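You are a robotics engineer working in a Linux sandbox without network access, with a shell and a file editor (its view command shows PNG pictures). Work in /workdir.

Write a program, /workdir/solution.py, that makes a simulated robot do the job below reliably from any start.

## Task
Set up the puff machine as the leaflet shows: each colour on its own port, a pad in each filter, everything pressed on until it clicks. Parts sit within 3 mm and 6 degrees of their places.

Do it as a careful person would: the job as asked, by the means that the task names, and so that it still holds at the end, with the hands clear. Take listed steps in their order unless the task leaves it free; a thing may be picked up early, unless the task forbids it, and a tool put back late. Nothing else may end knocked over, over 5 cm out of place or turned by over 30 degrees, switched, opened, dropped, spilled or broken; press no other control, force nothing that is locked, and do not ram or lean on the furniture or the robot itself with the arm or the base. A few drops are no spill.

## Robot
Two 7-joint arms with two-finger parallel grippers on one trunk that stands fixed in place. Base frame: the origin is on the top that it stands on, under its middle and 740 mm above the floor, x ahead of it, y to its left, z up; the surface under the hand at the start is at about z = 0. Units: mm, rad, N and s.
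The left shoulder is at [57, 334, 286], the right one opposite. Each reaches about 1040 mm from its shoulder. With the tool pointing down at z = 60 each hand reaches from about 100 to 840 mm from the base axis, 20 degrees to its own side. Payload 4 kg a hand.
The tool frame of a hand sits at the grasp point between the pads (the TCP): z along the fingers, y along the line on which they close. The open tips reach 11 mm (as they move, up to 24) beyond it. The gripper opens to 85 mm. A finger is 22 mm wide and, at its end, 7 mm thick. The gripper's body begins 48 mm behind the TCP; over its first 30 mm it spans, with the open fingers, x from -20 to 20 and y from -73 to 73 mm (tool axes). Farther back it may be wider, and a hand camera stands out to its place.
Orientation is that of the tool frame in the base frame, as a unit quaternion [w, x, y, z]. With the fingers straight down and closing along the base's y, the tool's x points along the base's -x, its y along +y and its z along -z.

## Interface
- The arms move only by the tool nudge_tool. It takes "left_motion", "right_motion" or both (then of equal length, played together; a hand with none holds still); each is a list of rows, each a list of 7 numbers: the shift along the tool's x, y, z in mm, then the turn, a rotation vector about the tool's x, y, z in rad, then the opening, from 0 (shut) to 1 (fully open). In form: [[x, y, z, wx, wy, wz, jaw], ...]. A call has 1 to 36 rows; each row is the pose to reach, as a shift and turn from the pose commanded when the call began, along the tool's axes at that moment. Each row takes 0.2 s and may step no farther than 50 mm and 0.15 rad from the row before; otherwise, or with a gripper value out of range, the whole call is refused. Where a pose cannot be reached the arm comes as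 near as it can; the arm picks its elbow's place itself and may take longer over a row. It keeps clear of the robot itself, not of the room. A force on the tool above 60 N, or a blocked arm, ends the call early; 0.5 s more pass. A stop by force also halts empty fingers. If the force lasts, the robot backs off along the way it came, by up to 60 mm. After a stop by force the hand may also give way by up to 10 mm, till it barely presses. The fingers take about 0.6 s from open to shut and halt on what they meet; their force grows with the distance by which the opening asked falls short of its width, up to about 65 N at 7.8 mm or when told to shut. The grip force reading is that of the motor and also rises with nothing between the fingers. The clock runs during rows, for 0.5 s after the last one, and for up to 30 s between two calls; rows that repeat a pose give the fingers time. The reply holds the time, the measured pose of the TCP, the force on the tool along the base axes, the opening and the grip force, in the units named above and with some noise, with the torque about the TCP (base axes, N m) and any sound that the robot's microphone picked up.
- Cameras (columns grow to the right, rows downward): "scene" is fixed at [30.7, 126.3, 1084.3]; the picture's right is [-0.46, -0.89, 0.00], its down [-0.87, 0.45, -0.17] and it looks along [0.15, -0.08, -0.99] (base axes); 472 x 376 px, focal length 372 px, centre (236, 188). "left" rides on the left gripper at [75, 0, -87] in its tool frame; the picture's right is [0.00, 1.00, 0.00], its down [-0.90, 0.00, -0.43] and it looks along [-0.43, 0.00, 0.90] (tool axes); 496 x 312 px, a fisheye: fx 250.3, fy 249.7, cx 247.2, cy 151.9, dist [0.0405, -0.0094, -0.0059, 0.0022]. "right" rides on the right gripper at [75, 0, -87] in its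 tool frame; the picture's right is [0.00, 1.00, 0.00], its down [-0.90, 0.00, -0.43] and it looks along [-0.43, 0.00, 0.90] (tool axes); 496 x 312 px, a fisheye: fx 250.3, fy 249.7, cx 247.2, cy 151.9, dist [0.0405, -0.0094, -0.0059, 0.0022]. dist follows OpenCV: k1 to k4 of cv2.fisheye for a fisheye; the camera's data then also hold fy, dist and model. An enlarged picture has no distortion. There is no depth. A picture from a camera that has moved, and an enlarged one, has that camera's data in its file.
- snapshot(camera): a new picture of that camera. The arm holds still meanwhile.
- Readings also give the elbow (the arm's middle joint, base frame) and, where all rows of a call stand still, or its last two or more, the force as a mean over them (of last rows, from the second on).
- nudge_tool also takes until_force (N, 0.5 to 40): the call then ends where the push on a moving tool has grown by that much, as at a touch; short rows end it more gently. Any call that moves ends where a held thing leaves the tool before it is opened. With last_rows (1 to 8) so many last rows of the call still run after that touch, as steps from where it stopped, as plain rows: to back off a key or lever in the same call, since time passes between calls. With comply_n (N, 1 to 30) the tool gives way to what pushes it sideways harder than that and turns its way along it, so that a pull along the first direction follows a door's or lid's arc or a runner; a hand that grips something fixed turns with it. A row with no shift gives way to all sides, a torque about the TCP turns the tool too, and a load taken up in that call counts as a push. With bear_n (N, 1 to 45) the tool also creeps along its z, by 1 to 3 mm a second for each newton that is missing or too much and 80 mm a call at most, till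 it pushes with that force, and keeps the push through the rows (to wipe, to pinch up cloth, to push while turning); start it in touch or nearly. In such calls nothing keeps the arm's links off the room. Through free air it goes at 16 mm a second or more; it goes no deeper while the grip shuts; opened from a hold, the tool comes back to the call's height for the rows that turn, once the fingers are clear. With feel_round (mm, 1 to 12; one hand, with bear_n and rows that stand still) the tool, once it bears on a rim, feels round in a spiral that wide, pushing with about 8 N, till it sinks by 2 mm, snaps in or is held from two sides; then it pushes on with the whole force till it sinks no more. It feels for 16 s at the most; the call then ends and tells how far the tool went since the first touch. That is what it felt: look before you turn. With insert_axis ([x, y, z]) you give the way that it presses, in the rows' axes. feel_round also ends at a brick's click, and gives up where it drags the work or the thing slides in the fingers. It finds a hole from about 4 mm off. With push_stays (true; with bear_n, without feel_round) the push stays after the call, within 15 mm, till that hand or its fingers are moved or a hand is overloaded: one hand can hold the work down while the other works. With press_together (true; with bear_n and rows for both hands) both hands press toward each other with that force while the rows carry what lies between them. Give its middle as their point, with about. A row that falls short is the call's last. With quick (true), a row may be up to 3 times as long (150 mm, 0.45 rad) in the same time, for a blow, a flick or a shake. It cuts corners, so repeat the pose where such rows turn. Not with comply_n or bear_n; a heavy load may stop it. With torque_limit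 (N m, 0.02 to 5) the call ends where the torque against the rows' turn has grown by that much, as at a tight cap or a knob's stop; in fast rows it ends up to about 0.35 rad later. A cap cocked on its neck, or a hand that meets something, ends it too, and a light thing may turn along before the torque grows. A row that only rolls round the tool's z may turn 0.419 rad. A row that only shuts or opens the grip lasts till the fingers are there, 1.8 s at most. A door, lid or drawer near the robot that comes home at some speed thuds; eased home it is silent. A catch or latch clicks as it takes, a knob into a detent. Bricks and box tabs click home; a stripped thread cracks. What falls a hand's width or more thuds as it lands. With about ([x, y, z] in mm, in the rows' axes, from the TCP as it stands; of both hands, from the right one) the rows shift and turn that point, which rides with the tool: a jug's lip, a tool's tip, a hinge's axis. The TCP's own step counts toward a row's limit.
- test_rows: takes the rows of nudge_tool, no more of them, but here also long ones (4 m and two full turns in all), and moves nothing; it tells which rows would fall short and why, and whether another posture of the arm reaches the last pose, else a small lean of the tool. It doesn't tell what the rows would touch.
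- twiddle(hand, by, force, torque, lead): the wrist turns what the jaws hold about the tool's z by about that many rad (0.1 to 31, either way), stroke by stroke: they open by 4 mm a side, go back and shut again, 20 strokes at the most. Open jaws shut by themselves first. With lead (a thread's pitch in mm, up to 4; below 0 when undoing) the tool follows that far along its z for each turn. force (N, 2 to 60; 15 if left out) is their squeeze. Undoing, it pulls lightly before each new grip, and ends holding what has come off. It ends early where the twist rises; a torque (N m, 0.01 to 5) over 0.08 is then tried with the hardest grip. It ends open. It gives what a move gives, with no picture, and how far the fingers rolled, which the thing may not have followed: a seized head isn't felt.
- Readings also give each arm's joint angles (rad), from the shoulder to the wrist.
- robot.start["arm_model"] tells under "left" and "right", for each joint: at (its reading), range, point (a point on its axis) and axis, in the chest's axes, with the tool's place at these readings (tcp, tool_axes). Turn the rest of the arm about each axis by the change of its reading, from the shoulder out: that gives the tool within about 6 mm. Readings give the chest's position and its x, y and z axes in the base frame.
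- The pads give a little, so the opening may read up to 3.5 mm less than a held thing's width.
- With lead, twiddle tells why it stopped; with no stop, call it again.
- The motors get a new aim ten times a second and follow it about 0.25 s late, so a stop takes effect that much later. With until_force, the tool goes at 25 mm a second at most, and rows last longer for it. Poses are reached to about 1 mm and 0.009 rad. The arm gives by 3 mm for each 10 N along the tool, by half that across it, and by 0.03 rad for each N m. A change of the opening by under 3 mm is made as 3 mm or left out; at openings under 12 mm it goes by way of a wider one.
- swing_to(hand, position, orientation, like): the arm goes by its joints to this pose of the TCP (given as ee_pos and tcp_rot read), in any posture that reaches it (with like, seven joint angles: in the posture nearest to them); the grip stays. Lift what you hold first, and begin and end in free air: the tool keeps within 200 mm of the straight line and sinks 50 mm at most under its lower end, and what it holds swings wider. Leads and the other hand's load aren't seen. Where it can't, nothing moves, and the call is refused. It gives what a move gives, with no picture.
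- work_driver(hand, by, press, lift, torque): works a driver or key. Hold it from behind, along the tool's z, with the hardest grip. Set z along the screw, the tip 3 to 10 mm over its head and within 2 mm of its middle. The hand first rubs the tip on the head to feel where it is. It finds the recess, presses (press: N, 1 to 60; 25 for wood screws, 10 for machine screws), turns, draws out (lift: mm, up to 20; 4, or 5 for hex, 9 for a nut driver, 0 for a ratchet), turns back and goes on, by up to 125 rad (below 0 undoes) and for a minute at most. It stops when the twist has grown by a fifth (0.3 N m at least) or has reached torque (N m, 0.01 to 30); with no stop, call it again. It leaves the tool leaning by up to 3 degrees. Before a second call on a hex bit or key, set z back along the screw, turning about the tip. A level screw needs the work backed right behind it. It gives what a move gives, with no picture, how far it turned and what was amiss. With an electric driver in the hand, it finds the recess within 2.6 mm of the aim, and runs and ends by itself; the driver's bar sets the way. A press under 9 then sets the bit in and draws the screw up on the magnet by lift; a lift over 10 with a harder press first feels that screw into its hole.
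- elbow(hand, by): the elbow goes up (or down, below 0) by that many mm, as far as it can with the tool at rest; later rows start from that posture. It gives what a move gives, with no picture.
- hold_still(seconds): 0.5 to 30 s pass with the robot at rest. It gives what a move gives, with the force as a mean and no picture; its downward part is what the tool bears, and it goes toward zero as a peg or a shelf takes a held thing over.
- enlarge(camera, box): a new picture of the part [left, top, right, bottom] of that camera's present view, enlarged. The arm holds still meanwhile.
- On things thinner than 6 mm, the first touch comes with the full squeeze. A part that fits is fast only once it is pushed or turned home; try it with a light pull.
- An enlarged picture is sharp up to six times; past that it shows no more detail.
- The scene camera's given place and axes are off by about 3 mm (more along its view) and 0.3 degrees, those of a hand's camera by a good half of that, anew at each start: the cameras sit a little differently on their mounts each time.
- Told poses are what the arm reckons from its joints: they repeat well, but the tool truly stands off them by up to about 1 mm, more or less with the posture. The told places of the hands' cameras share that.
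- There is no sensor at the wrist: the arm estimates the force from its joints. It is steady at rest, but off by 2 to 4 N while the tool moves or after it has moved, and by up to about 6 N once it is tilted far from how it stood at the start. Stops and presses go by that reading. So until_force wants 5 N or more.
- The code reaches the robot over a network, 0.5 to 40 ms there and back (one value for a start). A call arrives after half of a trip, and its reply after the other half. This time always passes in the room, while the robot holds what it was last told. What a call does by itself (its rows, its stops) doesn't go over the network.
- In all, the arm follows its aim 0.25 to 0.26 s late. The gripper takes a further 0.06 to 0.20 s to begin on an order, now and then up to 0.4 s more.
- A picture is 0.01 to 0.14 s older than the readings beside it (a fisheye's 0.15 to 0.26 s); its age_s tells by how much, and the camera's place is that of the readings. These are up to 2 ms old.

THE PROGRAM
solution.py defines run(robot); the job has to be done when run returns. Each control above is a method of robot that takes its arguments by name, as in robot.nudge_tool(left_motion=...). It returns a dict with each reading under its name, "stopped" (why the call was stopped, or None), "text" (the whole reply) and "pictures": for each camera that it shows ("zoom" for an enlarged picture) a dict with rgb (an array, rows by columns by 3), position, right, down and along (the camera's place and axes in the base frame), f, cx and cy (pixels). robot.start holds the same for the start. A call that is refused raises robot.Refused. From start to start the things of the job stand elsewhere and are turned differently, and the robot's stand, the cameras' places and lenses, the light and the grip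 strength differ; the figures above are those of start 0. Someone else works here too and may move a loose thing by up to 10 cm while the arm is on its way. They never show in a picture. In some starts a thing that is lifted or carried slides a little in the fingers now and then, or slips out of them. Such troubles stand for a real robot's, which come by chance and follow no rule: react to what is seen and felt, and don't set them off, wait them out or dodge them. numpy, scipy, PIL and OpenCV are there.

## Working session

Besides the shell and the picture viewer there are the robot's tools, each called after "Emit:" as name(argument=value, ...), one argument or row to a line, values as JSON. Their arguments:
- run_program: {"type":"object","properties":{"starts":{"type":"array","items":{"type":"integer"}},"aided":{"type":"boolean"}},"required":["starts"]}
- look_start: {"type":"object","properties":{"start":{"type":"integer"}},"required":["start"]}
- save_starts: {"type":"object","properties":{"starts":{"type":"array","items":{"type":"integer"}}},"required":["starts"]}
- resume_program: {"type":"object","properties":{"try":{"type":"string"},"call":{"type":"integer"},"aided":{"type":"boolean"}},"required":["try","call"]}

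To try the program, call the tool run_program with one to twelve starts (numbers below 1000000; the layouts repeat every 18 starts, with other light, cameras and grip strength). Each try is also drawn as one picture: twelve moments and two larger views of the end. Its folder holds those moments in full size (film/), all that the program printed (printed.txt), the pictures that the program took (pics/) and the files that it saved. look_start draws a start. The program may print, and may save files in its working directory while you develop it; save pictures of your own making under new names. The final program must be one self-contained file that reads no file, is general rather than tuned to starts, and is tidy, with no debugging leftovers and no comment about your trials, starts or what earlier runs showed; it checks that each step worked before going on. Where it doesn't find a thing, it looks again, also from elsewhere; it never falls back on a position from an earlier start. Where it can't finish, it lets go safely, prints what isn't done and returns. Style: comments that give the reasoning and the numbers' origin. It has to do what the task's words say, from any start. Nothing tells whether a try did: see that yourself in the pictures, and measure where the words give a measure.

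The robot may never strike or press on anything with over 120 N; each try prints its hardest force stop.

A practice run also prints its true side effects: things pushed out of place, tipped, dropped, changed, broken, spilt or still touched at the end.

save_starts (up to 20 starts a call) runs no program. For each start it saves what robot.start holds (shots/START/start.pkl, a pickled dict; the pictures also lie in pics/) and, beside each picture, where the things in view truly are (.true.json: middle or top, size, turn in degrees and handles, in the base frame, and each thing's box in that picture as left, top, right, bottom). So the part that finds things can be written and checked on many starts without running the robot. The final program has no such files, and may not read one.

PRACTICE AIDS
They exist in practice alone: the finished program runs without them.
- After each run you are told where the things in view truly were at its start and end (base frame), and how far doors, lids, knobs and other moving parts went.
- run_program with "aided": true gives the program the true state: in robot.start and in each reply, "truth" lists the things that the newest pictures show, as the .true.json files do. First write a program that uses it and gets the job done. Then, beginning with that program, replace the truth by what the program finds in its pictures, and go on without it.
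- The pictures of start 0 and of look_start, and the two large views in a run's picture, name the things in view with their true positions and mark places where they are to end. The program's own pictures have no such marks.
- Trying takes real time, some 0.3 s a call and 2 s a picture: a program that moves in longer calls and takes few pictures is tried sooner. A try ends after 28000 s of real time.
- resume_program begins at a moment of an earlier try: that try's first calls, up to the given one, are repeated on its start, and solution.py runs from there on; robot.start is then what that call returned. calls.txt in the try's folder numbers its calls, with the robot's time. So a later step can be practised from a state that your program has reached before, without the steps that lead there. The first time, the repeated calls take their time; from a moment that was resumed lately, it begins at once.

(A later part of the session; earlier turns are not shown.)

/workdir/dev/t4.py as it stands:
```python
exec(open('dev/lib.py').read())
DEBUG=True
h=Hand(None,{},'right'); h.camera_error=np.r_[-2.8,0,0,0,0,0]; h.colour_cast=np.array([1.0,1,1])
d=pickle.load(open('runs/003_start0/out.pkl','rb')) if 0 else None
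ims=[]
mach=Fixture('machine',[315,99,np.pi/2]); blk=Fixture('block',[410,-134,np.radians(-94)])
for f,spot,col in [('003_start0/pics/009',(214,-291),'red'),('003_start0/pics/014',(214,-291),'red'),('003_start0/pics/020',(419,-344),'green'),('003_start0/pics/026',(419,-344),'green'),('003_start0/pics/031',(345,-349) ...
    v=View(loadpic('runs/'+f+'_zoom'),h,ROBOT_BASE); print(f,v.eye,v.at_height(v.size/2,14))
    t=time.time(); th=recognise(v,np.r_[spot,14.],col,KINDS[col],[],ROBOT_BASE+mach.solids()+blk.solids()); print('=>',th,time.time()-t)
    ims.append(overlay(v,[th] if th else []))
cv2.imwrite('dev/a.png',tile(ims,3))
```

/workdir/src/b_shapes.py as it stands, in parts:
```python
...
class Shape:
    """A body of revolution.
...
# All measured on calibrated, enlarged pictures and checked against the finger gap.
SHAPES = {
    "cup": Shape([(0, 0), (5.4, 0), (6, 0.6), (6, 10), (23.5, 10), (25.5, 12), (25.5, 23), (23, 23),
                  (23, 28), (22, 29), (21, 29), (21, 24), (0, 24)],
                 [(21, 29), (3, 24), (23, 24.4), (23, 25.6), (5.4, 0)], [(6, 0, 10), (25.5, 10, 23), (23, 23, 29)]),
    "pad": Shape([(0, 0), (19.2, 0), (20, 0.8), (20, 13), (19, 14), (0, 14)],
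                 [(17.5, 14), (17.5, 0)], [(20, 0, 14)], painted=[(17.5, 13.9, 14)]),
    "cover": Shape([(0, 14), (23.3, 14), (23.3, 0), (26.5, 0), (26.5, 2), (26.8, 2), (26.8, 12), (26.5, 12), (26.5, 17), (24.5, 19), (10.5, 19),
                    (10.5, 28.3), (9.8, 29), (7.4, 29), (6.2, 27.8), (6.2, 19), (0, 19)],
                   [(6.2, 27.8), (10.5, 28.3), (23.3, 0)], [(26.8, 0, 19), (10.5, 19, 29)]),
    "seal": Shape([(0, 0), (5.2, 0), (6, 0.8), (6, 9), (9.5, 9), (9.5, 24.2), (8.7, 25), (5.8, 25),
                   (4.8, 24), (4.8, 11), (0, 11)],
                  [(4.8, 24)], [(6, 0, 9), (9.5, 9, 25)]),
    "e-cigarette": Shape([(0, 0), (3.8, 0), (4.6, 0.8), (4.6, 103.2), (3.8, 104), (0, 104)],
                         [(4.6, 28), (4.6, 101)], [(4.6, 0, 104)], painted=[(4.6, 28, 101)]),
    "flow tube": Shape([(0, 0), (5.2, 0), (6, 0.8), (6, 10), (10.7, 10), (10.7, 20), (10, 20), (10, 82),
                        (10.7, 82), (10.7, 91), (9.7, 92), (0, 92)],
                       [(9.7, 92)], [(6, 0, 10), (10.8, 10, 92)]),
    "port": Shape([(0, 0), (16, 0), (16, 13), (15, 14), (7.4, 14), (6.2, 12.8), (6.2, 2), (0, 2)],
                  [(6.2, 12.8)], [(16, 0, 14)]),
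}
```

View /workdir/dev/a.png

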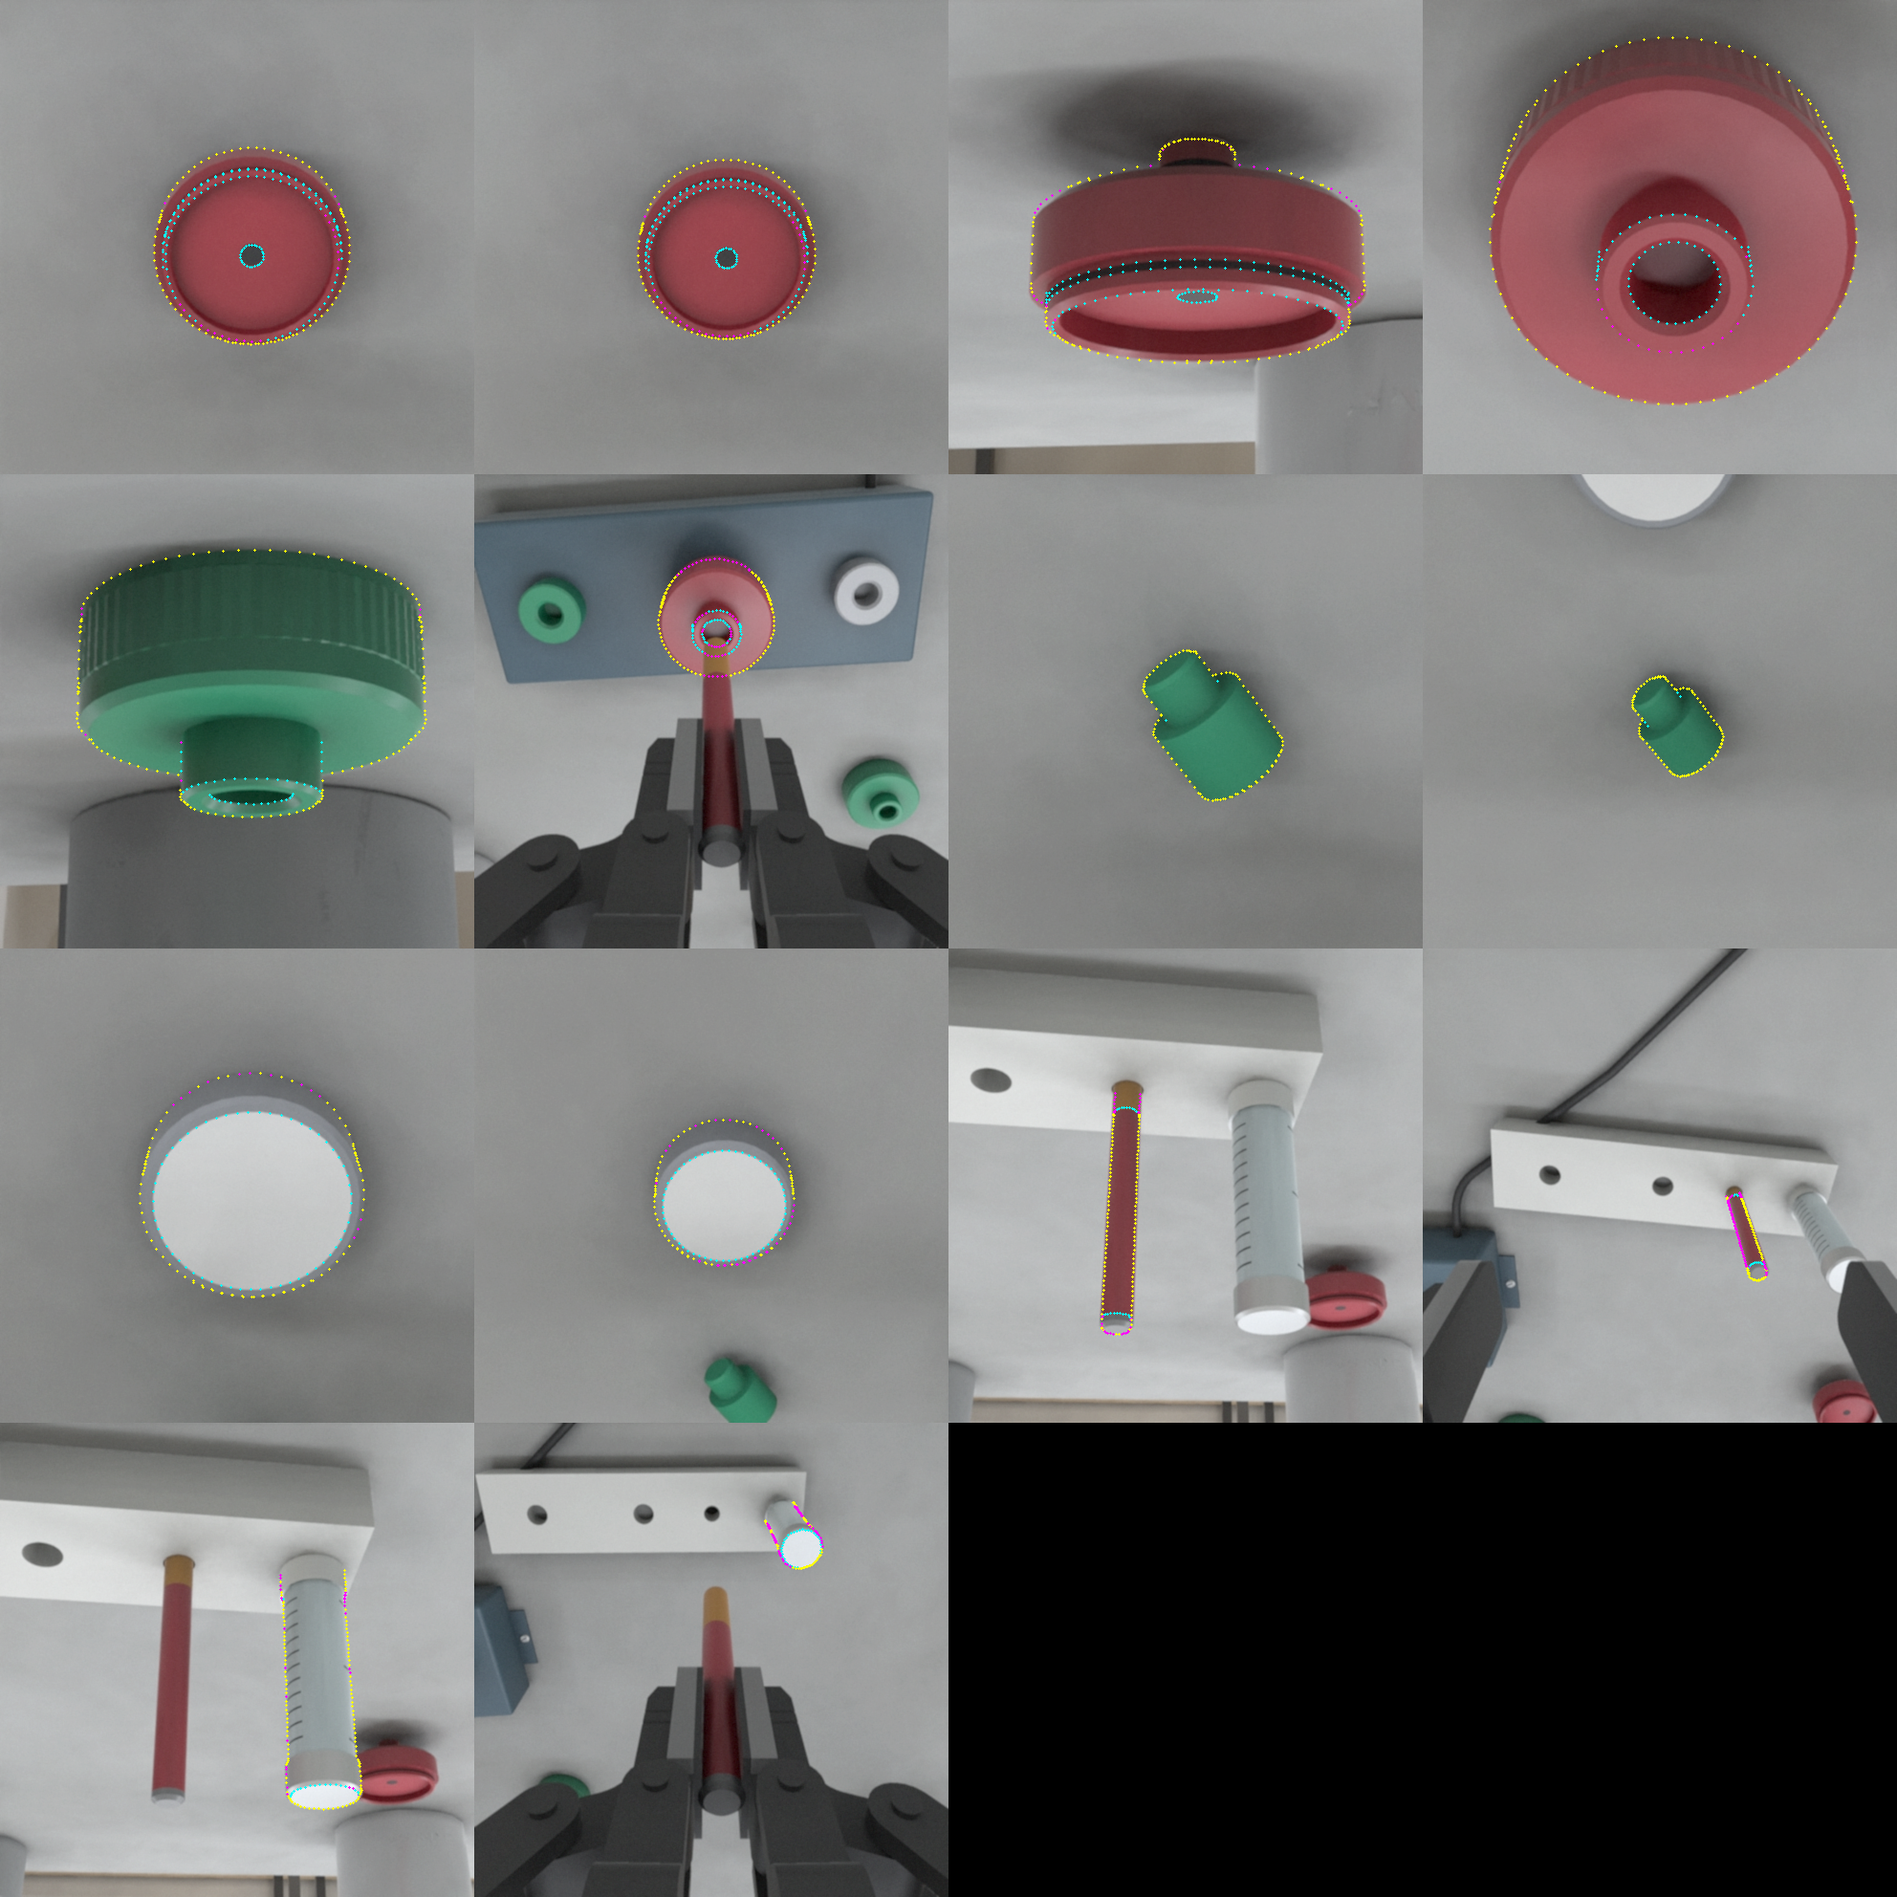

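```bash
cd /workdir && python - <<'E'
s=open('src/b_shapes.py').read()
i=s.index('SHAPES = {')
s=s[:i]+'''SHAPES = {
    "cup": Shape([(0, 0), (5.4, 0), (6, 0.6), (6, 12), (23.6, 12), (25.3, 13.6), (25.3, 23), (22.85, 23),
                  (22.85, 28), (21.8, 29), (20.6, 29), (20.6, 23.9), (0, 23.9)],
                 [(20.6, 29), (3, 23.9), (22.85, 25), (22.85, 26.2), (5.4, 0)],
                 [(6, 0, 12), (25.3, 12, 23), (22.85, 23, 29)]),
    "pad": Shape([(0, 0), (19.4, 0), (20.2, 0.7), (20.2, 12.8), (19.2, 14), (0, 14)],
                 [(17.7, 14), (17.7, 0)], [(20.2, 0, 14)], painted=[(17.7, 13.9, 14)]),
    "cover": Shape([(0, 14), (23.2, 14), (23.2, 0), (26.55, 0), (26.55, 17), (24.6, 19), (10.7, 19),
                    (10.7, 28.3), (10, 29), (7.4, 29), (6.3, 27.8), (6.3, 19), (0, 19)],
                   [(6.3, 27.8), (10.7, 28.3), (23.2, 0)], [(26.7, 0, 19), (10.7, 19, 29)]),
    "seal": Shape([(0, 0), (5.3, 0), (6, 0.75), (6, 9), (9.55, 9), (9.55, 24.4), (8.85, 25), (5.6, 25),
                   (4.5, 24), (4.5, 11), (0, 11)],
                  [(4.5, 24)], [(6, 0, 9), (9.55, 9, 25)]),
    "e-cigarette": Shape([(0, 0), (3.7, 0), (4.3, 0.7), (4.3, 103.3), (3.7, 104), (0, 104)],
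                         [(4.3, 28.3), (4.3, 100.5)], [(4.4, 0, 104)], painted=[(4.3, 28.3, 100.5)]),
    "flow tube": Shape([(0, 0), (5.4, 0), (6, 0.6), (6, 12), (11, 12), (11, 22), (10.2, 22), (10.2, 82),
                        (11, 82), (11, 91), (10.1, 92), (0, 92)],
                       [(10.1, 92), (11, 82), (10.2, 22)], [(6, 0, 12), (11, 12, 92)]),
    "port": Shape([(0, 0), (16, 0), (16, 13), (15, 14), (7.4, 14), (6.2, 12.8), (6.2, 2), (0, 2)],
                  [(6.2, 12.8)], [(16, 0, 14)]),
}
'''
open('src/b_shapes.py','w').write(s)
E
python dev/t6.py | sed 's/np.float64//g' | grep med;  python dev/t4.py | cut -c1-100 | awk '/^    /{n++; if(n>14) next} !/^    /{n=0} {print}' | grep -v '^00' | sort -s -k1,1 | head -0; sed -i 's/DEBUG=True/DEBUG=False/; s/print(.=>.,th,time.time()-t)/print("=>",th,np.degrees(th.tilt).round(),th.middle,round(th.bottom,1),round(th.quality,2))/' dev/t4.py; python dev/t4.py | grep '=>'
```

```text
cup med res 0.072 r {3.0: ((2.98), 63), 5.4: ((5.46), 6), 6.0: ((5.87), 13), 20.6: ((20.27), 124), 21.8: ((21.61), 9), 22.85: ((22.78), 216), 23.6: ((23.58), 12), 25.3: ((25.29), 215)} h {0.0: ((-0.0), 10), 0.6: ((0.24), 12), 12.0: ((11.81), 18), 13.6: ((13.53), 14), 23.0: ((23.28), 29), 23.9: ((23.75), 32), 25.0: ((26.09), 35), 26.2: ((26.18), 35), 28.0: ((28.25), 16), 29.0: ((29.0), 93)}
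cover med res 0.058 r {6.3: ((6.43), 60), 7.4: ((7.4), 0), 10.0: ((10.06), 9), 10.7: ((10.62), 111), 23.2: ((23.2), 0), 24.6: ((24.66), 10), 26.55: ((26.48), 244)} h {0.0: ((-0.0), 33), 14.0: ((14.0), 0), 17.0: ((17.17), 34), 19.0: ((18.89), 20), 27.8: ((27.77), 29), 28.3: ((28.32), 35), 29.0: ((29.0), 18)}
seal med res 0.056 r {4.5: ((4.5), 0), 5.3: ((5.35), 16), 5.6: ((5.6), 0), 6.0: ((6.05), 37), 8.85: ((8.91), 14), 9.55: ((9.56), 92)} h {0.0: ((-0.0), 23), 0.75: ((0.76), 11), 9.0: ((8.96), 15), 11.0: ((11.0), 0), 24.0: ((24.0), 0), 24.4: ((24.47), 27), 25.0: ((25.0), 21)}
pad med res 0.048 r {17.7: ((17.75), 110), 19.2: ((19.33), 23), 19.4: ((19.4), 0), 20.2: ((20.22), 143)} h {0.0: ((0.0), 0), 0.7: ((0.57), 11), 12.8: ((12.57), 20), 14.0: ((14.0), 50)}
e-cigarette med res 0.055 r {3.7: ((3.65), 10), 4.3: ((4.24), 234)} h {0.0: ((0.0), 0), 0.7: ((0.7), 0), 28.3: ((28.67), 12), 100.5: ((100.43), 16), 103.3: ((103.27), 9), 104.0: ((104.0), 9)}
flow tube med res 0.129 r {5.4: ((5.4), 0), 6.0: ((6.0), 0), 10.1: ((10.14), 102), 10.2: ((10.23), 175), 11.0: ((11.04), 193)} h {0.0: ((0.0), 0), 0.6: ((0.6), 0), 12.0: ((11.81), 7), 22.0: ((21.89), 18), 82.0: ((81.85), 20), 91.0: ((90.69), 14), 92.0: ((92.0), 49)}
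=> red cup 0.0 [ 214.16 -290.28   15.16] 0.6 0.83
=> red cup 0.0 [ 214.28 -290.29   15.16] 0.6 0.83
=> green seal 91.0 [ 419.72 -343.73   11.8 ] 2.1 0.93
=> green seal 90.0 [ 418.68 -343.66    9.57] 0.0 0.94
=> pad 3.0 [ 344.12 -349.17    7.1 ] -1.0 0.69
=> pad 3.0 [ 344.29 -348.34    5.24] -2.8 0.72
=> red cover 0.0 [154.68  64.89  15.26] 0.7 0.87
=> green cover 0.0 [146.67 -18.46  15.03] 0.5 0.91
=> red cup 0.0 [ 214.81 -290.03   14.95] 0.4 0.83
```

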